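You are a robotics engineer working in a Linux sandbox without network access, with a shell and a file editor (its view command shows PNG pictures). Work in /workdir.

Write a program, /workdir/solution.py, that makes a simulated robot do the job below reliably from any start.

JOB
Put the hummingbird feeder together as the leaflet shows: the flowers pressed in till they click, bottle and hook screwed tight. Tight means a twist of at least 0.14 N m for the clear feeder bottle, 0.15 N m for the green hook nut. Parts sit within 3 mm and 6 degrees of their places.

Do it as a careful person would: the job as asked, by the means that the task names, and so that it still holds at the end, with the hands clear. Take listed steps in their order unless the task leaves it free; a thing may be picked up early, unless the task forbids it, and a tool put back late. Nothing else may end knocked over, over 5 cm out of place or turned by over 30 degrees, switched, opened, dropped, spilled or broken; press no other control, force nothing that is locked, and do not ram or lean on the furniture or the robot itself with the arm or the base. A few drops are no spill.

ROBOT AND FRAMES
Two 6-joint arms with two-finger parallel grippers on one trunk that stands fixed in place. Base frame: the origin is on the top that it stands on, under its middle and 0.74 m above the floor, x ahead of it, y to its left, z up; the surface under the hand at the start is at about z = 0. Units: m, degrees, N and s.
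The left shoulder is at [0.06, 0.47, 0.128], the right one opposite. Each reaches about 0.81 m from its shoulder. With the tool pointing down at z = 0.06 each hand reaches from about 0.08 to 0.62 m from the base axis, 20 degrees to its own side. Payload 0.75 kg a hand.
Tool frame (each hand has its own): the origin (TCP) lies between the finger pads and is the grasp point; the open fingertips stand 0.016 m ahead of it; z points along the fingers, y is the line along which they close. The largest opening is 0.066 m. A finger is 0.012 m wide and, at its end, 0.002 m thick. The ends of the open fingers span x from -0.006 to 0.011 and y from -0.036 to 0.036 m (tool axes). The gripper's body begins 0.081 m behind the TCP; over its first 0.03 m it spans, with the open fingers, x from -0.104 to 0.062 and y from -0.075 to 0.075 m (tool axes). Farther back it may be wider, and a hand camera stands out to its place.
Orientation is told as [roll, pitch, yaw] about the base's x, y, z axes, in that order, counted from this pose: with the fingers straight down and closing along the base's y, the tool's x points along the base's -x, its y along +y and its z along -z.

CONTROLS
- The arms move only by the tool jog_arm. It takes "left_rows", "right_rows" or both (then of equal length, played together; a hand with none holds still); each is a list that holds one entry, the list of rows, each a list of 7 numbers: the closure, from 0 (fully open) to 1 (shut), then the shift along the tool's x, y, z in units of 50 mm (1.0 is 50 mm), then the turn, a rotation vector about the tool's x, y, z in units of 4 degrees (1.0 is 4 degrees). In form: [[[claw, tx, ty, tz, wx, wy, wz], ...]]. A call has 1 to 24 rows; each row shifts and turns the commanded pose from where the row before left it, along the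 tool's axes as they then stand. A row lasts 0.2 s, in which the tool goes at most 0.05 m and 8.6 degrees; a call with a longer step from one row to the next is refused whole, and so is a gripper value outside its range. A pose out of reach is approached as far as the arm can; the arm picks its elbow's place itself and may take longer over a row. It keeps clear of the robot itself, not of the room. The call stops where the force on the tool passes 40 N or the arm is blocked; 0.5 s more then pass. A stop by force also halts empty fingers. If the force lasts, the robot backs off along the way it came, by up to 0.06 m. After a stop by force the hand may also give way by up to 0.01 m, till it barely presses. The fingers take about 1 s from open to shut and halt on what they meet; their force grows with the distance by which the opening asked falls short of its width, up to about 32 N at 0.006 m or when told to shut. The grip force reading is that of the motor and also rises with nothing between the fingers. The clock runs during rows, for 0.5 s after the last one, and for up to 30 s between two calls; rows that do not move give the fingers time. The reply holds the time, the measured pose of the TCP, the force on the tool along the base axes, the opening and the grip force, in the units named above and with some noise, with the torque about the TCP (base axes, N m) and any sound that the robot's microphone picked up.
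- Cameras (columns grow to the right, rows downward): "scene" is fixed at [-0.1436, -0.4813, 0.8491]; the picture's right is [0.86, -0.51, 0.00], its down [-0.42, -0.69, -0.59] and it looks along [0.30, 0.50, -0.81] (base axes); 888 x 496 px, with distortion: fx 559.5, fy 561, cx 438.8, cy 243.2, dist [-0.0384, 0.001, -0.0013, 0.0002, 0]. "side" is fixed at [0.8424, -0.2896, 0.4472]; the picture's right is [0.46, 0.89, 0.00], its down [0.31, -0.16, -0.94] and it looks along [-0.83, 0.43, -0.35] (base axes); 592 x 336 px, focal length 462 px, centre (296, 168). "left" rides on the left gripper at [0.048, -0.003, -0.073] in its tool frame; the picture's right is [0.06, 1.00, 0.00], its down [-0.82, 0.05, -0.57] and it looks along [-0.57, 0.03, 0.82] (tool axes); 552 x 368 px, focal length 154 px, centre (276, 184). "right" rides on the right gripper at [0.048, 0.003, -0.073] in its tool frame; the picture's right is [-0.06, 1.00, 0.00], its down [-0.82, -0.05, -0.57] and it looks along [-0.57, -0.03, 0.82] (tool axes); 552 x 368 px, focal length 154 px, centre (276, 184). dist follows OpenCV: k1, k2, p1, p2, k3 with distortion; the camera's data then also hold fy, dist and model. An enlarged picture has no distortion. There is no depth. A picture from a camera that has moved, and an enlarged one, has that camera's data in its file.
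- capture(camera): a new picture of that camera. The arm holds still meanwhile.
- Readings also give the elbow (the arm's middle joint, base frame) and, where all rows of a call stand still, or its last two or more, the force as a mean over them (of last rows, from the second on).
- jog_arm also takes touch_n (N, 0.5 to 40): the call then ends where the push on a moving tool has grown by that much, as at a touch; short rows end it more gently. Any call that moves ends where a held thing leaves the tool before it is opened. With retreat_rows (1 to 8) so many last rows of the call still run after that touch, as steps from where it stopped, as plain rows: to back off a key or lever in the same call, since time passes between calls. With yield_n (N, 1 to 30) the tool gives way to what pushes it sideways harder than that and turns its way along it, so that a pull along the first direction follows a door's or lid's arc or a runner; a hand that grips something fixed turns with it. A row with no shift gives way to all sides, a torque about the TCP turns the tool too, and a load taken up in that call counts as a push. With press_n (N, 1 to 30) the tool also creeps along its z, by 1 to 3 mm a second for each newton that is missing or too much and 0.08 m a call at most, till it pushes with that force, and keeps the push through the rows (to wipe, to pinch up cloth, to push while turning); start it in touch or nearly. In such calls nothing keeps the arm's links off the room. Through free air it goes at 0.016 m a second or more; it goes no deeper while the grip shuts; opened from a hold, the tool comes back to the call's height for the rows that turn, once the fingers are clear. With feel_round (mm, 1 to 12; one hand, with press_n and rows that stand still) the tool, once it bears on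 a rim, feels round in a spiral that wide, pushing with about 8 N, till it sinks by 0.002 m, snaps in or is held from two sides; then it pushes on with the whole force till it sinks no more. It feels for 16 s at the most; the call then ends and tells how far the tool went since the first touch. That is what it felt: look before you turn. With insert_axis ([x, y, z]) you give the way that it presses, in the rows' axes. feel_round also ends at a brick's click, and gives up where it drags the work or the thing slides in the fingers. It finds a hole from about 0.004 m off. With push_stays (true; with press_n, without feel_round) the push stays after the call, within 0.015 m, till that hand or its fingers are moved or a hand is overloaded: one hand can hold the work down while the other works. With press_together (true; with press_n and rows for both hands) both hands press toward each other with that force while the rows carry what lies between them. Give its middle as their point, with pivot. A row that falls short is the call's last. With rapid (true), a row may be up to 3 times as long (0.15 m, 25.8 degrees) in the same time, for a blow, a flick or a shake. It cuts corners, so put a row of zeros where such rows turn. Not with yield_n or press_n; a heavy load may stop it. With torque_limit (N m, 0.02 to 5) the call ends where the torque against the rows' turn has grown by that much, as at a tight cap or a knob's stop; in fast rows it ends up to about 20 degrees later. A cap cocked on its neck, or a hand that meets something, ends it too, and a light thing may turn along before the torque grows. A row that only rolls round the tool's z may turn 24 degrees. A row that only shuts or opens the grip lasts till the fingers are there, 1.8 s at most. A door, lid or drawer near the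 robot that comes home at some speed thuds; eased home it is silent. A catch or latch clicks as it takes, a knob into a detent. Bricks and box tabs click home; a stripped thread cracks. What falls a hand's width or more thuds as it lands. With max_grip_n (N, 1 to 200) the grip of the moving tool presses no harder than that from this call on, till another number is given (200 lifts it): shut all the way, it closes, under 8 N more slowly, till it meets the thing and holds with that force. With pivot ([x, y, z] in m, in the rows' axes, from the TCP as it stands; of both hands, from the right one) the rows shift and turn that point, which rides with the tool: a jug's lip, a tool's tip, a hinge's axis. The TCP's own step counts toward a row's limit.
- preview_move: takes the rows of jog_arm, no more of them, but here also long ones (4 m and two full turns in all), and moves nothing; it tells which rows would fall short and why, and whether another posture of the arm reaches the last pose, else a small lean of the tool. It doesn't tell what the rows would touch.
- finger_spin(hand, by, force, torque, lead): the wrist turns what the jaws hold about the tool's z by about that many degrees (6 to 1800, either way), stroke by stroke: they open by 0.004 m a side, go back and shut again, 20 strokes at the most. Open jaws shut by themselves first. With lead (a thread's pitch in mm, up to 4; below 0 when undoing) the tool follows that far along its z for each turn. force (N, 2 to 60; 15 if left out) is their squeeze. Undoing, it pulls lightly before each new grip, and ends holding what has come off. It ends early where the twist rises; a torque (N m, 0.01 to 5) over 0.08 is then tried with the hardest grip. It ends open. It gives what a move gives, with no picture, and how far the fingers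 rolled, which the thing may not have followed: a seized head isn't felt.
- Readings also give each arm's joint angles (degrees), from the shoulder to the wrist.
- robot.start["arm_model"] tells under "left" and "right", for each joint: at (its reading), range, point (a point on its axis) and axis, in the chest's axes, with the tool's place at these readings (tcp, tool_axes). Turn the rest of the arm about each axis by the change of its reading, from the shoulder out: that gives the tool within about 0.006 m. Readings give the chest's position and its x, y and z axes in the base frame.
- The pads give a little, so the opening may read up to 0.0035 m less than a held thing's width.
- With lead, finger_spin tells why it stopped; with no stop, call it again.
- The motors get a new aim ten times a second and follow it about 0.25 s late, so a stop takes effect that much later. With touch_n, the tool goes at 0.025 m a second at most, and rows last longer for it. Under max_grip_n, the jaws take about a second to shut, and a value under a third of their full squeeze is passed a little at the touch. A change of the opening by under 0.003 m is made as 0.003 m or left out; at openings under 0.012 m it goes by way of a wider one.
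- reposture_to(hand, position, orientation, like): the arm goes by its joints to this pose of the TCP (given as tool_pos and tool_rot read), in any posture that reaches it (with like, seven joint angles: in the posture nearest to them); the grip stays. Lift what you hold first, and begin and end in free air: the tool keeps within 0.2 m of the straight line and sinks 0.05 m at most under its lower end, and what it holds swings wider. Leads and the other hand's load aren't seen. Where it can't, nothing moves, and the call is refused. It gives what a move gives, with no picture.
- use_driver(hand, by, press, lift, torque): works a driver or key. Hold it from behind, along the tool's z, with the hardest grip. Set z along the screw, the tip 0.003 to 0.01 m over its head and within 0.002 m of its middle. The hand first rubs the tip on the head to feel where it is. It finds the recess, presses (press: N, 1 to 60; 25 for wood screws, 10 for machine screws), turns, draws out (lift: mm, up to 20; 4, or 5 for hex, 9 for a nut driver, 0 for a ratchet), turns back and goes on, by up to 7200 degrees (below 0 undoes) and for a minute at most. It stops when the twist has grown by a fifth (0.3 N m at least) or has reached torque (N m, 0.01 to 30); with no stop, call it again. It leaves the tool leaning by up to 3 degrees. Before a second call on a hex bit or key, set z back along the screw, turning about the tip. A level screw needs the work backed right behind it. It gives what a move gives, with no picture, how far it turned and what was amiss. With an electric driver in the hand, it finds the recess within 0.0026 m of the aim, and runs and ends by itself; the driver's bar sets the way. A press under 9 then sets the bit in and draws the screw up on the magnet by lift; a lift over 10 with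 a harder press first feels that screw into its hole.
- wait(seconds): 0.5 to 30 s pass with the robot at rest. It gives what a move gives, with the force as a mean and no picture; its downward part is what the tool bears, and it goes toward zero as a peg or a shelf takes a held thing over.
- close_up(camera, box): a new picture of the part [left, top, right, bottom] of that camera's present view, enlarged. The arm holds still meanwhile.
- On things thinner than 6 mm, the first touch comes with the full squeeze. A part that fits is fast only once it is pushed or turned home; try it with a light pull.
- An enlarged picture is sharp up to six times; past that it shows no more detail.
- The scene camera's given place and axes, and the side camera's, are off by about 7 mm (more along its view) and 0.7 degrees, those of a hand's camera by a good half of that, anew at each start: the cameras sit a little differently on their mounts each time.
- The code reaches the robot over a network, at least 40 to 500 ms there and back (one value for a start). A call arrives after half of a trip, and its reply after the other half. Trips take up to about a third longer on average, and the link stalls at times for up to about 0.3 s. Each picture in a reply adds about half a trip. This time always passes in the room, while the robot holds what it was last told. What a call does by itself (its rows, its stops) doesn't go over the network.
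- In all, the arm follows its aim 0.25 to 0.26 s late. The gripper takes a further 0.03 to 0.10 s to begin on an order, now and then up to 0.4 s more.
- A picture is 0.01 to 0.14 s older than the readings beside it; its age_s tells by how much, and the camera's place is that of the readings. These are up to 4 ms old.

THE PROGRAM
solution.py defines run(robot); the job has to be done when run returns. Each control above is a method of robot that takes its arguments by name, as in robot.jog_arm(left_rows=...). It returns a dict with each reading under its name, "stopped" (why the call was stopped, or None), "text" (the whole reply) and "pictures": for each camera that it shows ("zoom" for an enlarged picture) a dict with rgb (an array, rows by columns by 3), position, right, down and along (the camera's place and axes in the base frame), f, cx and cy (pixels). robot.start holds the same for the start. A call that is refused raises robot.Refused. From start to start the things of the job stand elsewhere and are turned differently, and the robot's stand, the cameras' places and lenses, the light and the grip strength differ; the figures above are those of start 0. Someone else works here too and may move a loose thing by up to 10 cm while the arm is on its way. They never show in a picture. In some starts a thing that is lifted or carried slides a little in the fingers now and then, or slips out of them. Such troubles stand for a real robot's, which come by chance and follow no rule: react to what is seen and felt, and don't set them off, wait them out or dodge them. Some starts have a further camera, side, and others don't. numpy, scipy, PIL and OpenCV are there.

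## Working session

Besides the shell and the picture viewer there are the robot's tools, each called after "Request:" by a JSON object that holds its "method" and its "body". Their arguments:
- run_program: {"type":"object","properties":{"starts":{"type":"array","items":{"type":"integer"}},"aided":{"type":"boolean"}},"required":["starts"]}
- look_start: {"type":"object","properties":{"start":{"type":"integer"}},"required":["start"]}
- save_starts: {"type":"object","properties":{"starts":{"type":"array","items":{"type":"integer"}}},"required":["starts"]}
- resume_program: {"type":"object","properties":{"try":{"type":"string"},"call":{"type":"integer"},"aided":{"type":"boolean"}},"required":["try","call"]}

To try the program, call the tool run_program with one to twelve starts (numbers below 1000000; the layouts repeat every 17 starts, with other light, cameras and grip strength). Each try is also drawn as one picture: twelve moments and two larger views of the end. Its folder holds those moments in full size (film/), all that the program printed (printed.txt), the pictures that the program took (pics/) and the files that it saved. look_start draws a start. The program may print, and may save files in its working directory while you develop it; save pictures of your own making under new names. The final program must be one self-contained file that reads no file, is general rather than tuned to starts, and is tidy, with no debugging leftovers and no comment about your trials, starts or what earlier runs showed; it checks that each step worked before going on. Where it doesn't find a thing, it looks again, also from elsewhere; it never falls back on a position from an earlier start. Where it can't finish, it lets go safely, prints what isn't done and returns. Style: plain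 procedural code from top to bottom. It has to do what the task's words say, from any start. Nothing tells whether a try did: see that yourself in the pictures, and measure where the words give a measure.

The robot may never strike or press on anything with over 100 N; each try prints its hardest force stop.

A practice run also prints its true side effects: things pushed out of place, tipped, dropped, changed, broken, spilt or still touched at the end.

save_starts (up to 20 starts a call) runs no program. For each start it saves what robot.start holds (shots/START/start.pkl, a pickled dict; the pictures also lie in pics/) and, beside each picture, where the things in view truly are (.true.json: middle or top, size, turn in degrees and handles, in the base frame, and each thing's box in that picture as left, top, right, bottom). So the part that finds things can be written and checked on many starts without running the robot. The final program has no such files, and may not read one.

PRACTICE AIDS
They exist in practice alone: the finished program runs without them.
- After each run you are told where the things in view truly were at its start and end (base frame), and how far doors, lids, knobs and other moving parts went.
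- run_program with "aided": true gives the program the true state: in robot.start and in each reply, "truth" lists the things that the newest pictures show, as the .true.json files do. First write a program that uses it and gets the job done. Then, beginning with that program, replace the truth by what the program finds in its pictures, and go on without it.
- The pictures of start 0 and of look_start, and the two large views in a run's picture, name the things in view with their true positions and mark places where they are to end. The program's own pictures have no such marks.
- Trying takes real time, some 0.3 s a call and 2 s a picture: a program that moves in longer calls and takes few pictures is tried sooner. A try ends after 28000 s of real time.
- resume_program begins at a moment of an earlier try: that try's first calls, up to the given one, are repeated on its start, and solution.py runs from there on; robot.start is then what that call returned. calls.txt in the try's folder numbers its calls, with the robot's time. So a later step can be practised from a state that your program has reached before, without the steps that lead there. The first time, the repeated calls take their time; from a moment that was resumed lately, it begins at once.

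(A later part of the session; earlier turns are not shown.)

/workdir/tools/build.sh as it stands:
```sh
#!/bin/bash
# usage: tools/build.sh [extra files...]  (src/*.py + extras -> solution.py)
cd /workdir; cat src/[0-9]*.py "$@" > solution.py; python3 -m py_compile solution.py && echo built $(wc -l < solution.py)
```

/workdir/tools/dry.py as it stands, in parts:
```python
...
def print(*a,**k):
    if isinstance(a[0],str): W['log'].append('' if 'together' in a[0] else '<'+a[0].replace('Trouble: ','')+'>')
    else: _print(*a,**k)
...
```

```bash
cd /workdir && cat src/00_head.py src/30_motion.py
```

```text
"""Put the hummingbird feeder together: perch ring, four flowers, bottle, roof and hook nut, in the leaflet's order.

The fixed cameras tell roughly where the parts stand. The hands' cameras then fit a model of each part to its edges,
and a held part is lined up with the feeder in one and the same picture, so that the arms' errors drop out.
Each step is checked by sight, sound or torque. After a failure the hand gets clear, looks again and tries anew.

Poses are 4 x 4 matrices in the base frame, in metres. An "arm" is a dict of what is known of one arm and its load,
the "cell" a dict of what is known of the table: "at" has the parts that stand on it, "fitted" those on the feeder,
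and "loose" the pose (in the dish's frame) of a part that is on the feeder but not yet seen to be home.
"""
import cv2
import numpy as np
from scipy.spatial.transform import Rotation

MM = 0.001
UP = np.array([0.0, 0.0, 1.0])
DOWNWARD = np.diag([-1.0, 1.0, -1.0])
HANDS = ("left", "right")


# ---------------------------------------------------------------- geometry

def turn(vector):
    """Rotation matrix of a rotation vector in radians."""
    return Rotation.from_rotvec(vector).as_matrix()


def turn_of(matrix):
    return Rotation.from_matrix(matrix).as_rotvec()


def spin(degrees):
    return turn(UP * np.radians(degrees))


def unit(v):
    return v / np.maximum(np.linalg.norm(v, axis=-1, keepdims=True), 1e-12)


def size(v):
    return float(np.linalg.norm(v))


def swing(a, b):
    """Shortest rotation that takes direction a to direction b."""
    axis = np.cross(a, b)
    return turn(unit(axis) * np.arctan2(size(axis), float(np.dot(a, b))))


def angle_between(a, b):
    return float(np.degrees(np.arctan2(size(np.cross(a, b)), np.dot(a, b))))


def heading(v):
    return float(np.degrees(np.arctan2(v[1], v[0])))


def bearing(degrees):
    return spin(degrees)[:, 0]


def wrap(degrees, period=360.0):
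    return (degrees + period / 2) % period - period / 2


def pose(position=(0.0, 0.0, 0.0), rotation=None):
    t = np.eye(4)
    t[:3, 3] = position
    if rotation is not None:
        t[:3, :3] = rotation
    return t


def inverse(t):
    return pose(-t[:3, :3].T @ t[:3, 3], t[:3, :3].T)


def place(t, points):
    return np.asarray(points, float) @ t[:3, :3].T + t[:3, 3]


def shifted(t, by):
    return pose(t[:3, 3] + by, t[:3, :3])


def difference(a, b):
    """The shift and turn that take pose a to pose b."""
    return np.r_[b[:3, 3] - a[:3, 3], turn_of(b[:3, :3] @ a[:3, :3].T)]


def yaw_of(t):
    return heading((swing(t[:3, 2], UP) @ t[:3, :3])[:, 0])


def tilt_of(t):
    return angle_between(t[:3, 2], UP)


def upright(t):
    return pose(t[:3, 3], spin(yaw_of(t)))


def settled(t):
    """The pose of a part set upright, unless it has fallen."""
    return upright(t) if tilt_of(t) < 5 else t


# ---------------------------------------------------------------- arms

JOINTS = [0, 1, 3, 4, 5, 6]
SHOULDER, ROLL = 1, 5
STIFFNESS = np.array([90.0, 370.0, 260.0, 30.0, 30.0, 6.5])
FRICTION_LAG = np.radians([0.12, 0.82, 0.28, 0.14, 0.16, 0.1])
STEP_SCATTER = np.radians([0.1, 0.14, 0.18, 0.08, 0.08, 0.08])
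FULL_OPENING = 0.066
TIP = 0.016
TOUCH = 6.0


class Trouble(Exception):
    """A step did not work."""


def new_arm(robot, hand):
    start = robot.start
    model = start["arm_model"][hand]
    chest = pose(start["chest position"], Rotation.from_matrix(np.array(start["chest axes"]).T).as_matrix())
    arm = {"robot": robot, "hand": hand, "grip": 0.0, "play": np.zeros(6), "held": None, "heard": "", "leeway": 0.0,
           "zero": np.radians(np.array(model["at"])[JOINTS]),
           "limits": np.radians(np.array(model["range"])[JOINTS]),
           "axes": unit(np.array(model["axis"])[JOINTS]) @ chest[:3, :3].T,
           "points": place(chest, np.array(model["point"])[JOINTS]),
           "tool": chest @ pose(model["tcp"], Rotation.from_matrix(np.array(model["tool_axes"]).T).as_matrix()),
           "offsets": np.zeros(6), "doubt": np.diag(np.radians([0.7, 1.0, 1.2, 2.0, 2.0, 1.5]) ** 2)}
    arm["length"] = size(arm["points"][2] - arm["points"][1]) + size(arm["points"][4] - arm["points"][2])
    take_readings(arm, start)
    arm["given_mount"] = inverse(arm["read"]) @ camera_of(start["pictures"][hand])
    arm.update(mount=arm["given_mount"], levelled_at=arm["joints"], balance=balance_of(start["pictures"][hand]),
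               wide=view_of(start["pictures"][hand], np.eye(4)))
    return arm


def chain(arm, joints):
    """The tool's pose and Jacobian at these joint angles."""
    t, axes, points = np.eye(4), [], []
    turns = Rotation.from_rotvec(arm["axes"] * (joints - arm["zero"])[:, None]).as_matrix()
    for axis, point, rotation in zip(arm["axes"], arm["points"], turns):
        axes.append(t[:3, :3] @ axis)
        points.append(place(t, point))
        t = t @ pose(point - rotation @ point, rotation)
    t = t @ arm["tool"]
    return t, np.vstack([np.cross(axes, t[:3, 3] - np.array(points)).T, np.array(axes).T])


def joints_for(arm, goal, joints):
    for _ in range(30):
        t, jacobian = chain(arm, joints)
        step = np.linalg.solve(jacobian.T @ jacobian + 1e-7 * np.eye(6), jacobian.T @ difference(t, goal))
        joints = joints + step * min(1.0, 0.4 / max(np.abs(step).max(), 1e-9))
        if np.abs(step).max() < 1e-5:
            break
    return joints


def take_readings(arm, reply):
    hand = arm["hand"]
    rotation = Rotation.from_euler("xyz", reply[hand + "_tool_rot"], degrees=True).as_matrix() @ DOWNWARD
    arm["read"] = pose(reply[hand + "_tool_pos"], rotation)
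    arm["joints"] = joints_for(arm, arm["read"], np.radians(np.array(reply[hand + "_joint angles"])[JOINTS]))
    arm["force"] = np.array(reply.get(hand + "_mean force", reply[hand + "_ft_force"]))
    arm["moment"] = np.array(reply[hand + "_moment"])
    arm["width"] = reply[hand + "_width"]


def true_pose(arm, joints=None):
    """Where the tool is, with the joints' offsets as far as they are known."""
    return chain(arm, (arm["joints"] if joints is None else joints) + arm["offsets"])[0]


def note_joints(arm, joints):
    """The joints have crept or been pushed to these angles while the motors' aim stayed."""
    most = np.maximum(np.abs(arm["play"]), FRICTION_LAG)
    arm.update(play=np.clip(arm["play"] + arm["joints"] - joints, -most, most), joints=joints)


def rows_through(poses, grip):
    rows = []
    for a, b in zip(poses, poses[1:]):
        shift, rotation = (inverse(a) @ b)[:3, 3], turn_of((inverse(a) @ b)[:3, :3])
        count = int(max(size(shift) / 0.048, np.degrees(size(rotation)) / 8.4)) + 1
        for k in range(count):
            step = turn(-rotation * k / count) @ shift / count
            rows.append([float(x) for x in np.r_[grip, step / 0.05, np.degrees(rotation) / count / 4]])
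    return rows


def jog(arm, rows, **options):
    """Play the rows. Returns the last reply."""
    for k in range(0, len(rows), 24):
        reply = arm["robot"].jog_arm(**{arm["hand"] + "_rows": [rows[k:k + 24]]}, **options)
        take_readings(arm, reply)
        arm["heard"] += reply["text"]
        if reply["stopped"]:
            break
    return reply


def still(arm, count=1):
    return [[float(arm["grip"]), 0.0, 0.0, 0.0, 0.0, 0.0, 0.0]] * count


def drive(arm, aims, rest=2, **options):
    """Lead the motors' aim through these joint angles, and note by how much the joints then trail it."""
    rows = rows_through([chain(arm, a)[0] for a in [arm["joints"] + arm["play"], *aims]], arm["grip"])
    reply = jog(arm, rows + still(arm, rest), **options)
    arm["play"] = (aims[-1] - arm["joints"]) * (not reply["stopped"])
    return reply


def follow(arm, path, **options):
    """Drive the joints along a path, each led by as much as its friction makes it lag."""
    before, lead, aims = arm["joints"], arm["play"], []
    for previous, joints in zip([before] + path, path):
        wanted = np.where(np.abs(joints - previous) > 1e-4, np.sign(joints - previous) * FRICTION_LAG, lead)
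        if not aims and len(path) > 1 and np.abs(wanted - lead).max() > 5e-3:
            aims.append(previous + wanted)
        lead = wanted
        aims.append(joints + lead)
    reply = drive(arm, aims, **options)
    asked, went = path[-1] - before, arm["joints"] - before
    slid = (np.abs(asked) > 1e-4) & (went * np.sign(asked) > np.radians(0.12)) | (np.abs(went[:ROLL]).max() > 0.05)
    most = np.maximum(np.abs(lead), FRICTION_LAG)
    arm["play"] = np.clip(np.where(slid & (not reply["stopped"]), lead, arm["play"]), -most, most)
    if reply["stopped"]:
        raise Trouble(f"the {arm['hand']} arm was stopped on its way")
    short = difference(true_pose(arm), true_pose(arm, path[-1]))
    if size(short[:3]) > 0.03 or np.degrees(size(short[3:])) > 6:
        arm["play"] = np.zeros(6)
        raise Trouble(f"the {arm['hand']} arm fell short of its goal")


def shift_aim(arm, change):
    """Change the motors' aim gently by these angles."""
    first = arm["joints"] + arm["play"]
    count = int(np.degrees(max(np.abs(change[:3]).max() / 0.3, np.abs(change).max() / 1.5))) + 1
    return drive(arm, [first + change * (k + 1) / count for k in range(count)])


def sink(arm, depth):
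    """Feel downward by the shoulder alone, which keeps the hand from straying sideways. Returns how far it went."""
    before, jacobian = chain(arm, arm["joints"] + arm["offsets"])
    step = -depth / jacobian[2, SHOULDER]
    shift_aim(arm, (step + np.sign(step) * FRICTION_LAG - arm["play"]) * np.eye(6)[SHOULDER])
    most = np.where(np.arange(6) == SHOULDER, np.inf, FRICTION_LAG)
    arm["play"] = np.clip(arm["play"], -most, most)
    return before[2, 3] - true_pose(arm)[2, 3]


def arc_drift(arm, point):
    """How far sideways a point goes while the shoulder sinks it by the last few millimetres."""
    out = point - arm["points"][1]
    return out * [1, 1, 0] * 4.5 * MM * out[2] / size(out[:2]) ** 2


def strayed(arm, stance):
    """By what angles the joints are off from holding the tool straight over or under its stance."""
    here = true_pose(arm)
    wanted = pose(np.r_[stance[:2, 3], here[2, 3]], swing(here[:3, 2], stance[:3, 2]) @ here[:3, :3])
    off = arm["joints"] + arm["offsets"] - joints_for(arm, wanted, arm["joints"] + arm["offsets"])
    return off * (np.arange(6) != ROLL)


def bear_down(arm, stance, force, tries=4):
    """Press straight down with that force on what the hand holds, and keep the soft joints from bending aside."""
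    for _ in range(tries):
        lacking = min(force - arm["force"][2], 10.0)
        if abs(lacking) < 2.5:
            break
        levers = chain(arm, arm["joints"] + arm["offsets"])[1][2]
        change = -lacking * levers / STIFFNESS - 0.7 * strayed(arm, stance)
        down = -np.sign(levers[SHOULDER])
        change[SHOULDER] += down * max(0.0, 0.7 * FRICTION_LAG[SHOULDER] - down * arm["play"][SHOULDER])
        shift_aim(arm, change)


def ease_off(arm, stance):
    """Take the load off, so that the hand stays in its place when it opens."""
    shift_aim(arm, -arm["play"] - strayed(arm, stance))


def roll_sense(arm):
    """The sign of the wrist's roll that turns the tool clockwise, seen from above."""
    return -np.sign(chain(arm, arm["joints"])[1][5, ROLL])


def roll_room(arm):
    """By how many degrees the wrist can still roll clockwise."""
    return np.degrees(arm["limits"][ROLL, 1] - roll_sense(arm) * arm["joints"][ROLL]) - 5


def roll(arm, degrees, pace, **options):
    """Roll the wrist clockwise, by pace degrees a row at the most."""
    count = int(np.ceil(abs(degrees) / pace))
    before, turned = arm["joints"], np.radians(degrees) * roll_sense(arm) * np.eye(6)[ROLL]
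    reply = jog(arm, [still(arm)[0][:6] + [degrees / count / 4]] * count + still(arm, 2), **options)
    arm["play"] = (arm["play"] + before + turned - arm["joints"]) * (not reply["stopped"])
    return reply


def twist(arm):
    """The clockwise torque on what the hand holds, from its reading and from how far the wrist trails its aim."""
    return 0.7 * arm["moment"][2] + 0.3 * STIFFNESS[ROLL] * arm["play"][ROLL] * roll_sense(arm)


def straight_path(arm, goal, step, joints=None):
    """Joint angles along the straight way to a true pose; the wrist rolls the way that its range allows."""
    joints = arm["joints"] if joints is None else joints
    here = true_pose(arm, joints)
    lean = turn_of(swing(here[:3, 2], goal[:3, 2]))
    rolled = heading((goal[:3, :3].T @ turn(lean) @ here[:3, :3])[0])
    best = None
    for angle in sorted((rolled, rolled - 360, rolled + 360), key=abs)[:2]:
        count = int(max(1, np.ceil(size(goal[:3, 3] - here[:3, 3]) / step),
                        np.ceil(np.hypot(angle, np.degrees(size(lean))) / 6.8)))
        path, at = [], joints + arm["offsets"]
        for t in np.arange(1, count + 1) / count:
            at = joints_for(arm, pose(here[:3, 3] + t * (goal[:3, 3] - here[:3, 3]),
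                                      turn(lean * t) @ here[:3, :3] @ spin(angle * t)), at)
            path.append(at - arm["offsets"])
        excess = max(0.0, abs(path[-1][5]) - arm["limits"][5, 1] + 0.03)
        if best is None or excess < best[0]:
            best = (excess, path)
        if excess == 0:
            break
    return best[1]


def move(arm, goal, step=0.03, **options):
    follow(arm, straight_path(arm, goal, step), **options)


def trim(arm, goal, point=(0.0, 0.0, TIP), flat=0.6 * MM, tall=1.2 * MM, tilt=1.0, tries=4):
    """Bring a point of the tool to its goal with as few and as fine joints as will do. It gives up at a touch."""
    for attempt in range(tries + 1):
        here, jacobian = chain(arm, arm["joints"] + arm["offsets"])
        lever = here[:3, :3] @ np.array(point)
        error = difference(here, goal)
        error[:3] = place(goal, point) - place(here, point)
        done = size(error[:2]) < flat and abs(error[2]) < tall and np.degrees(size(error[3:])) < tilt * 1.3
        if done or attempt == tries or arm["force"][2] > TOUCH:
            return done
        jacobian[:3] += np.cross(jacobian[3:].T, lever).T
        weights = 1 / np.array([flat, flat, tall] + [np.radians(tilt)] * 3)
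        slopes, error = jacobian * weights[:, None], error * weights
        best = None
        for pattern in range(1, 64):
            used = np.array([pattern >> k & 1 for k in range(6)], bool)
            step = np.zeros(6)
            step[used] = np.linalg.lstsq(slopes[:, used], error, rcond=None)[0]
            cost = size(slopes @ step - error) ** 2 + 0.5 * ((slopes * STEP_SCATTER)[:, used] ** 2).sum()
            if best is None or cost < best[0]:
                best = (cost, step)
        count = int(np.ceil(max(np.abs(best[1]).max() / 0.03, 1)))
        follow(arm, [arm["joints"] + best[1] * (k + 1) / count for k in range(count)])


def set_opening(arm, width):
    arm["grip"] = float(np.clip(1 - width / FULL_OPENING, 0, 1))
    before = arm["joints"]
    jog(arm, still(arm))
    now, arm["joints"] = arm["joints"], before
    note_joints(arm, now)


def touch_down(arm, depth):
    """Feel downward by about that far, or till the hand or its load rests on something. Returns how far it went."""
    gone, more = 0.0, 0.0
    for _ in range(3 + int(depth / (4 * MM))):
        if arm["force"][2] > 4.0 or gone > depth - MM:
            break
        went = sink(arm, np.clip(depth - gone, 3 * MM, 5 * MM) + more)
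        gone, more = gone + went, (more + 1.2 * MM) * (went < MM)
    return gone
```

```bash
cd /workdir && cat src/40_eye.py src/60_find.py
```

```text
# ---------------------------------------------------------------- seeing with a hand's camera

def finger_corners(width, side):
    """Corners of a finger's pointed end and of its broad root, in the tool's frame."""
    end = np.array([(-1.7, 0, 16), (8.5, 0, 16), (8.5, 1.4, 16), (17, 21.6, -29), (-17.5, 4, -29), (-17.5, 22, -29)])
    root = np.array([(17, 20, -28), (17, 55, -33), (17, 55, -55), (-17.5, 3, -29), (-17.5, 1, -68), (-40, 60, -50)])
    return [(corners * MM + [0, width / 2, 0]) * [1, side, 1] for corners in (end, root)]


def look(arm, around=None):
    """A new view from the hand's camera, enlarged round these points if any are given."""
    hand = arm["hand"]
    if around is None:
        picture = arm["robot"].capture(camera=hand)["pictures"][hand]
    else:
        pixels = project(arm["wide"], place(inverse(true_pose(arm) @ arm["mount"]), around))[0]
        picture = arm["robot"].close_up(camera=hand, box=box_round(arm["wide"], pixels))["pictures"]["zoom"]
    note_joints(arm, joints_for(arm, camera_of(picture) @ inverse(arm["given_mount"]), arm["joints"]))
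    view = view_of(picture, arm["mount"], arm["balance"])
    for corners in finger_corners(arm["width"], 1) + finger_corners(arm["width"], -1):
        cv2.fillConvexPoly(view["hidden"], cv2.convexHull(np.int32(np.clip(project(view, corners)[0], -5e3, 5e3))), 1.0)
    view["hidden"] = cv2.dilate(view["hidden"], np.ones((3, 3)), iterations=int(1 + view["focal"][0] / 200))
    view["camera"] = true_pose(arm) @ arm["mount"]
    return view


def box_round(wide, pixels):
    """A box of the picture's own proportions that holds these pixels, as far as the picture does."""
    whole = np.array(wide["rgb"].shape[1::-1], float)
    low, high = np.clip(pixels.min(0), 0, whole), np.clip(pixels.max(0), 0, whole)
    half = whole / 2 * np.clip(((high - low) / whole).max(), 1 / 6, 0.95)
    middle = np.clip((low + high) / 2, half, whole - half)
    return [int(round(x)) for x in np.r_[middle - half, middle + half]]


def extent(shape, where, margin=6 * MM):
    """Points that enclose a part."""
    points = shape["edges"][::3, :3]
    return place(where, points + unit(points - points.mean(0)) * margin)


def finger_edges(width):
    rows = []
    for side in (1, -1):
        for a, b in (((-1.67, 0, 16), (8.44, 0, 16)), ((-1.67, 0, 16), (-12.2, 2.7, -14)),
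                     ((8.44, 1.33, 16), (13.2, 12.6, -9))):
            a, b = [(np.array(p) * MM + [0, width / 2, 0]) * [1, side, 1] for p in (a, b)]
            rows += [np.r_[a + (b - a) * t, unit(b - a), np.array([0.003, side * (width / 2 + 0.005), 0.0])]
                     for t in np.linspace(0.12, 0.88, 14)]
    return np.split(np.array(rows), 3, axis=1)


def find_mount(arm):
    """Find where the camera sits on the hand from where it sees the open fingertips."""
    points, along, core = finger_edges(arm["width"])
    view = look(arm, place(true_pose(arm), np.vstack([points + 0.008, points - 0.008])))
    view.update(camera=arm["given_mount"], hidden=view["hidden"] * 0)
    across = unit(np.cross(along, points - view["camera"][:3, 3]))
    across *= np.sign(((points - core) * across).sum(1, keepdims=True))
    steps = np.arange(-12, 12.1, 1.5) * MM
    shifts = np.stack(np.meshgrid(steps, steps, steps), -1).reshape(-1, 1, 3)
    light = view["root"].mean(-1)
    outer, inner = [sample(light, project(view, points + shifts + across * side * 1.3 * MM)[0]) for side in (1, -1)]
    contrast, fits = np.clip(outer - inner, -1, 2).mean(1), []
    edges = {"points": points, "along": along, "across": across, "kind": np.zeros(len(points))}
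    slack = (0.01, 0.01, 0.01, 0.15, 0.15, 0.3)
    for _ in range(6):
        where = pose(shifts[contrast.argmax(), 0])
        contrast[np.linalg.norm(shifts[:, 0] - where[:3, 3], axis=1) < 4 * MM] = -1
        for reach in (2.5, 1.5, 0.8):
            where, share = pull_onto_edges(view, where, edges, reach * MM, np.eye(4), slack)
        fits.append((where, share))
    where, share = max(fits, key=lambda entry: entry[1])
    if share > 0.72:
        arm["mount"] = inverse(where) @ arm["given_mount"]
    return share > 0.72


def level(arm, shape, where, height):
    """Learn the joints' offsets from a part, if it stands upright at its known height. Returns its corrected pose."""
    tool, jacobian = chain(arm, arm["joints"] + arm["offsets"])
    gone = np.abs(arm["joints"] - arm["levelled_at"])[:5].max()
    arm["doubt"] = arm["doubt"] + np.eye(6) * (np.radians(0.03) + 0.008 * gone) ** 2
    lifting = jacobian[2] + np.cross(jacobian[3:].T, where[:3, 3] - tool[:3, 3])[:, 2]
    slopes = np.vstack([jacobian[3:5], lifting])
    wrong = np.r_[turn_of(swing(where[:3, 2], UP))[:2], height - where[2, 3]]
    tilt_noise = np.radians(shape["level"][0] or 90.0)
    noise = np.diag([tilt_noise, tilt_noise, shape["level"][1]]) ** 2
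    surprise = np.linalg.inv(slopes @ arm["doubt"] @ slopes.T + noise)
    if wrong @ surprise @ wrong > 36 or tilt_of(where) > 12:
        return where
    gain = arm["doubt"] @ slopes.T @ surprise
    arm.update(offsets=arm["offsets"] + gain @ wrong, doubt=arm["doubt"] - gain @ slopes @ arm["doubt"],
               levelled_at=arm["joints"])
    return true_pose(arm) @ inverse(tool) @ where


def slack_for(arm, shape, sideways):
    """How far a standing part may seem to be from where it is expected, by how well the arm is known."""
    jacobian = chain(arm, arm["joints"] + arm["offsets"])[1]
    spread = np.sqrt(np.diag(jacobian @ arm["doubt"] @ jacobian.T))
    tilt = np.degrees(spread[3:5].max()) + (1.0 if shape["level"][0] else 0.3)
    return sideways, sideways, spread[2] + 3 * MM, tilt, tilt, 20.0


def held_parts(arm):
    return [(arm["held"][0], true_pose(arm) @ arm["held"][1])] if arm["held"] else []

# ---------------------------------------------------------------- finding parts

SWEEP = [(0.2, 0.0), (0.15, -0.2), (0.15, 0.2), (0.3, -0.15), (0.3, 0.15), (0.05, -0.3), (0.05, 0.3)]
MAP_PITCH = 5 * MM
MAP = np.stack(np.meshgrid(np.arange(-0.1, 0.45, MAP_PITCH), np.arange(-0.45, 0.45, MAP_PITCH), [0.0]), -1)[:, :, 0]


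def taken(cell, shape, point):
    """Whether this place belongs to another part of the same colour, or to the robot."""
    rings = [("dish" if cell["fitted"] else "ring", 0.09)] * (not cell["failures"])
    roofs = [("roof", 0.05)] * (not cell["fitted"] and not cell["failures"])
    others = {"roof": [("dish", 0.08)], "dish": roofs, "nut": rings}.get(shape["name"], [])
    others = [(cell["at"][name][:3, 3], radius) for name, radius in others if name in cell["at"]]
    others += [(place(cell["at"]["dish"], seat[:3, 3]), 0.016 if cell["failures"] else 0.05)
               for part, seat in cell["fitted"] if part is FLOWER and shape is FLOWER]
    others += [(np.zeros(3), 0.06)] + [(arm["points"][1], 0.1) for arm in cell["arms"].values()]
    return any(size(middle[:2] - point[:2]) < radius for middle, radius in others)


def candidates(cell, shape, view, middle, reach):
    """Scores and places where a picture's colours suit a part. After a failure the part may also lie on its side."""
    count = 8 if shape is FLOWER else 4
    looks = [shape] + [LYING_BOTTLE] * (shape is BOTTLE and cell["failures"] > 0)
    back, front = cell["span"][0] - 0.04, cell["span"][1] + 0.04
    return [(score, point) for one in looks for score, point in likely_places(one, view, middle, reach, count)
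            if score > 0.33 and back < point[0] < front and not taken(cell, shape, point)]


def sightings(cell, shape, pictures):
    """Places where the fixed cameras' pictures seem to show a part, the likeliest first."""
    found = []
    for picture in pictures:
        view = view_of(picture, camera_of(picture), balance_of(picture))
        for score, point in candidates(cell, shape, view, (0.15, 0.0), 0.42):
            if point[0] > -0.12 and stretch(nearest_arm(cell, point, True), point) < 0.6:
                share = fit_afresh(shape, pose(point), view, (0.02, 0.02, 0.01, 1, 1, 20))[1]
                found.append((score + share, point))
    return [point for _, point in sorted(found, key=lambda entry: -entry[0])]


def fixed_pictures(cell):
    if cell["working"]:
        park(cell, cell["arms"][cell["working"]])
    return [cell["robot"].capture(camera=name)["pictures"][name]
            for name in ("scene", "side") if name in cell["robot"].start["pictures"]]


def spot(arm, shape, where, view, afresh=False, others=()):
    """Fit a standing part in a view. Returns its pose, or None if it is not there."""
    others = held_parts(arm) + list(others)
    found, share = fit_near(shape, where, view, slack_for(arm, shape, 0.01), others)
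    if afresh or share < GOOD_FIT[shape["name"]] + 0.2:
        likeliest = likely_places(shape, view, where[:3, 3], 0.03, 1)[0][1]
        for point in [where[:3, 3]] + [likeliest] * (size(likeliest - where[:3, 3]) > 5 * MM):
            again = fit_afresh(shape, pose(point, spin(yaw_of(where))), view, slack_for(arm, shape, 0.02), others)
            if again[1] > share + 0.02:
                found, share = again
    if share < GOOD_FIT[shape["name"]] or abs(found[2, 3] - shape["rest"]) > 0.03:
        return None
    found = level(arm, shape, found, shape["rest"])
    view["camera"] = true_pose(arm) @ arm["mount"]
    return found


def measure(arm, shape, where, afresh=False):
    """Fit a standing part in a new close view."""
    return spot(arm, shape, where, look(arm, extent(shape, where, 14 * MM if afresh else 8 * MM)), afresh)


def hover(cell, arm, point, distance, best_lean=0):
    """Bring the hand's camera over a point, the fingers that far from it."""
    choices = [(0.1 * abs(lean - best_lean) + 40 * abs(aside),
                pose(point, tilted(yaw, lean)) @ pose((-0.01, aside, -distance)))
               for yaw in range(0, 360, 30) for lean in (0, 20, 40) for aside in (0.0, -0.09, 0.09)]
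    if cell["failures"] and not arm["held"]:
        set_opening(arm, max(arm["width"], 0.045))
    goal = choices[easiest(arm, choices, arm["width"], obstacles(cell))][1]
    if crowding(hand_balls(arm["width"]), goal, obstacles(cell)) > 0.02:
        raise Trouble("there is no room to look from")
    travel(cell, arm, goal, min(0.12, distance + 0.05))


def measure_fallen(cell, arm, shape, point):
    """Fit a part that may have fallen, from here and again from nearer. Returns its pose or None."""
    radius = max(breadth(cell, shape["name"]), shape["solids"][:, 3].max() * 0.8) + 0.012
    middle = point + UP * min(FALLS[shape["name"]][2], 0.022)
    for nearer in (False, True):
        if nearer:
            hover(cell, arm, middle, 0.03 + radius, 20)
        where, share = fit_fallen(shape, middle, look(arm, middle + [bearing(45 * k) * radius for k in range(8)]))
        middle = middle_of(shape, where)
        poor = share < GOOD_FIT[shape["name"]] - 0.1 * (not nearer)
        if poor or not -0.01 < middle[2] < 0.07 or taken(cell, shape, middle):
            return None
    return where


def overview(cell, arm):
    """A whole view from the hand's camera. Notes where it shows nothing on the top but the red and green parts."""
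    view = look(arm)
    pixels, depth = project(view, MAP)
    table, red, green, wood = [inside(view, pixels) & (depth > 0.02) & (sample(colour(view, tint), pixels) > 0.5)
                               for tint in ("table", "red", "green", "wood")]
    cell["bare"] = (cell["bare"] | table | red | green) & ~(wood & ~red)
    return view


def look_from_above(cell, arm, shape, point):
    """Search round a place with the hand's camera. Returns the part's pose or None."""
    top = shape["rest"] + shape["solids"][:, 3].max()
    hover(cell, arm, np.r_[point[:2], top], 0.07 if top > 0.1 else 0.16)
    wary = cell["failures"] > 0 and shape["name"] in FALLS
    places = candidates(cell, shape, overview(cell, arm), point, 0.2 if wary else 0.135)
    places.sort(key=lambda entry: size(entry[1][:2] - point[:2]) * (10 if wary else 1) - entry[0])
    for _, at in places[:5 if wary else 3]:
        where = measure(arm, shape, pose(at), afresh=True)
        if wary and (where is None or abs(where[2, 3] - shape["rest"]) > 3 * MM):
            fallen = measure_fallen(cell, arm, shape, at)
            where = where if fallen is None else fallen
        if where is not None and not taken(cell, shape, where[:3, 3]):
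            return where
    return None


def find(cell, shape, arm=None):
    """Find a part: where it was last seen, then where the fixed cameras show it, then all over the top."""
    name = shape["name"]
    for stage in range(3):
        if stage == 0:
            points = [cell["at"][name][:3, 3]] if name in cell["at"] else []
        elif stage == 1:
            points = sightings(cell, shape, fixed_pictures(cell))[:3]
        else:
            points = [np.array(point) for point in SWEEP] * (cell["failures"] > 0)
        for point in points:
            seeker = arm if arm and stretch(arm, point) < 0.66 else nearest_arm(cell, point)
            try:
                where = look_from_above(cell, call_up(cell, seeker), shape, point)
            except Trouble as trouble:
                print(f"Looking for the {name}: {trouble}.")
                continue
            if where is not None:
                cell["at"][name] = where
                return where
    raise Trouble(f"the {name} was not found")


def follow_part(cell, arm, shape):
    """Measure a part on the top again."""
    where = cell["at"][shape["name"]]
    if tilt_of(where) > 5 or abs(where[2, 3] - shape["rest"]) > 6 * MM:
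        where = fit_loosely(shape, [where], look(arm, extent(shape, where, 12 * MM)))
    else:
        where = measure(arm, shape, where)
    if where is None:
        raise Trouble(f"the {shape['name']} is no longer where it stood")
    cell["at"][shape["name"]] = where
    return where


def measure_held(arm, view, slides=(0.0,), swivels=(0.0,)):
    """Fit the held part in a view; it may have slid and swivelled in the fingers. Returns whether it is there."""
    shape, hold = arm["held"]
    tool = view["camera"] @ inverse(arm["mount"])
    where = fit_loosely(shape, [shifted(tool @ pose(PAD, turn([0, swivel, 0])) @ pose(-PAD) @ hold, -UP * slide)
                                for slide in slides for swivel in swivels], view)
    if where is not None:
        arm["held"] = (shape, inverse(tool) @ where)
    return where is not None


def check_held(arm):
    if measure_held(arm, look(arm, extent(*held_parts(arm)[0]))):
        return
    if not measure_held(arm, look(arm, extent(*held_parts(arm)[0], 0.02)), (0.0, 0.01, 0.02, 0.03), (0.0, -0.25, 0.25)):
        raise Trouble(f"the {arm['held'][0]['name']} is not in the hand as it was gripped")


def over_seat(cell, arm, seat):
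    """The held part's pose in the dish's frame, if it is taken to stand upright on the axis of that seat."""
    where = inverse(cell["at"]["dish"]) @ held_parts(arm)[0][1]
    return pose(np.r_[seat[:2, 3], where[2, 3]], spin(yaw_of(where)))


def check_both(cell, arm, seat):
    """Fit the held part and the feeder in one view. Returns how far the part is from its seat (in the dish's frame)."""
    view = look(arm, np.vstack([extent(cell["feeder"], cell["at"]["dish"]), extent(*held_parts(arm)[0])]))
    seen = measure_held(arm, view)
    if not seen and cell["loose"] is None:
        check_held(arm)
    dish = spot(arm, cell["feeder"], cell["at"]["dish"], view)
    if dish is None:
        dish = measure(arm, cell["feeder"], cell["at"]["dish"], afresh=True)
    if dish is None:
        raise Trouble("the dish is no longer where it stood")
    cell["at"]["dish"] = dish
    if cell["loose"] is not None and (not seen or size((held_parts(arm)[0][1] - dish @ seat)[:2, 3]) > 2.5 * MM):
        arm["held"] = (arm["held"][0], inverse(true_pose(arm)) @ dish @ over_seat(cell, arm, seat))
        check_held(arm)
    return (held_parts(arm)[0][1] - dish @ seat)[:3, 3]


def inspect(cell, arm, shape, seat):
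    """Look for a part about that seat, also from a bit higher. Returns its pose in the dish's frame, or None."""
    for attempt in range(3):
        if attempt:
            rise(arm, 0.015)
        dish = cell["at"]["dish"]
        view = look(arm, np.vstack([extent(cell["feeder"], dish), extent(shape, dish @ seat)]))
        dish = spot(arm, cell["feeder"], dish, view, others=[(shape, dish @ seat)])
        if dish is not None:
            cell["at"]["dish"] = dish
            slack, others = (1.5 * MM, 1.5 * MM, 4 * MM, 3, 3, 10), [(cell["feeder"], dish)]
            fits = [fit(shape, shifted(dish @ seat, UP * up), view, (4, 2, 1.2, 1), slack, others)
                    for up in (0.0, 5 * MM, -5 * MM)[:1 + 2 * bool(attempt or cell["failures"])]]
            where, share = max(fits, key=lambda entry: entry[1])
            if share > GOOD_FIT[shape["name"]]:
                return inverse(dish) @ by_spokes(shape, where, view)
    if dish is None:
        raise Trouble("the dish is no longer where it stood")
    return None
```

```bash
cd /workdir && tools/build.sh && awk 'length>120' solution.py | wc -l && python3 - <<'E'
import ast,re
s=open('/workdir/solution.py').read()
t=ast.parse(s)
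names=[n.name for n in t.body if isinstance(n,(ast.FunctionDef,ast.ClassDef))]
for n in t.body:
    if isinstance(n,ast.Assign):
        for x in n.targets:
            names+= [e.id for e in (x.elts if isinstance(x,ast.Tuple) else [x]) if isinstance(e,ast.Name)]
print([n for n in names if len(re.findall(r'\b'+n+r'\b',s))<2])
print([l for l in s.splitlines() if re.search(r'open\(|pickle|truth|debug|TODO|\btrial|start \d',l)])
E
(python3 -m pyflakes solution.py 2>&1 | head); cp solution.py backup/solution_046.py; df -h /workdir | tail -1
```

```text
built 2048
0
['run']
[]
python3.13: No module named pyflakes
/dev/vda        252G   14G   68G  17% /
```

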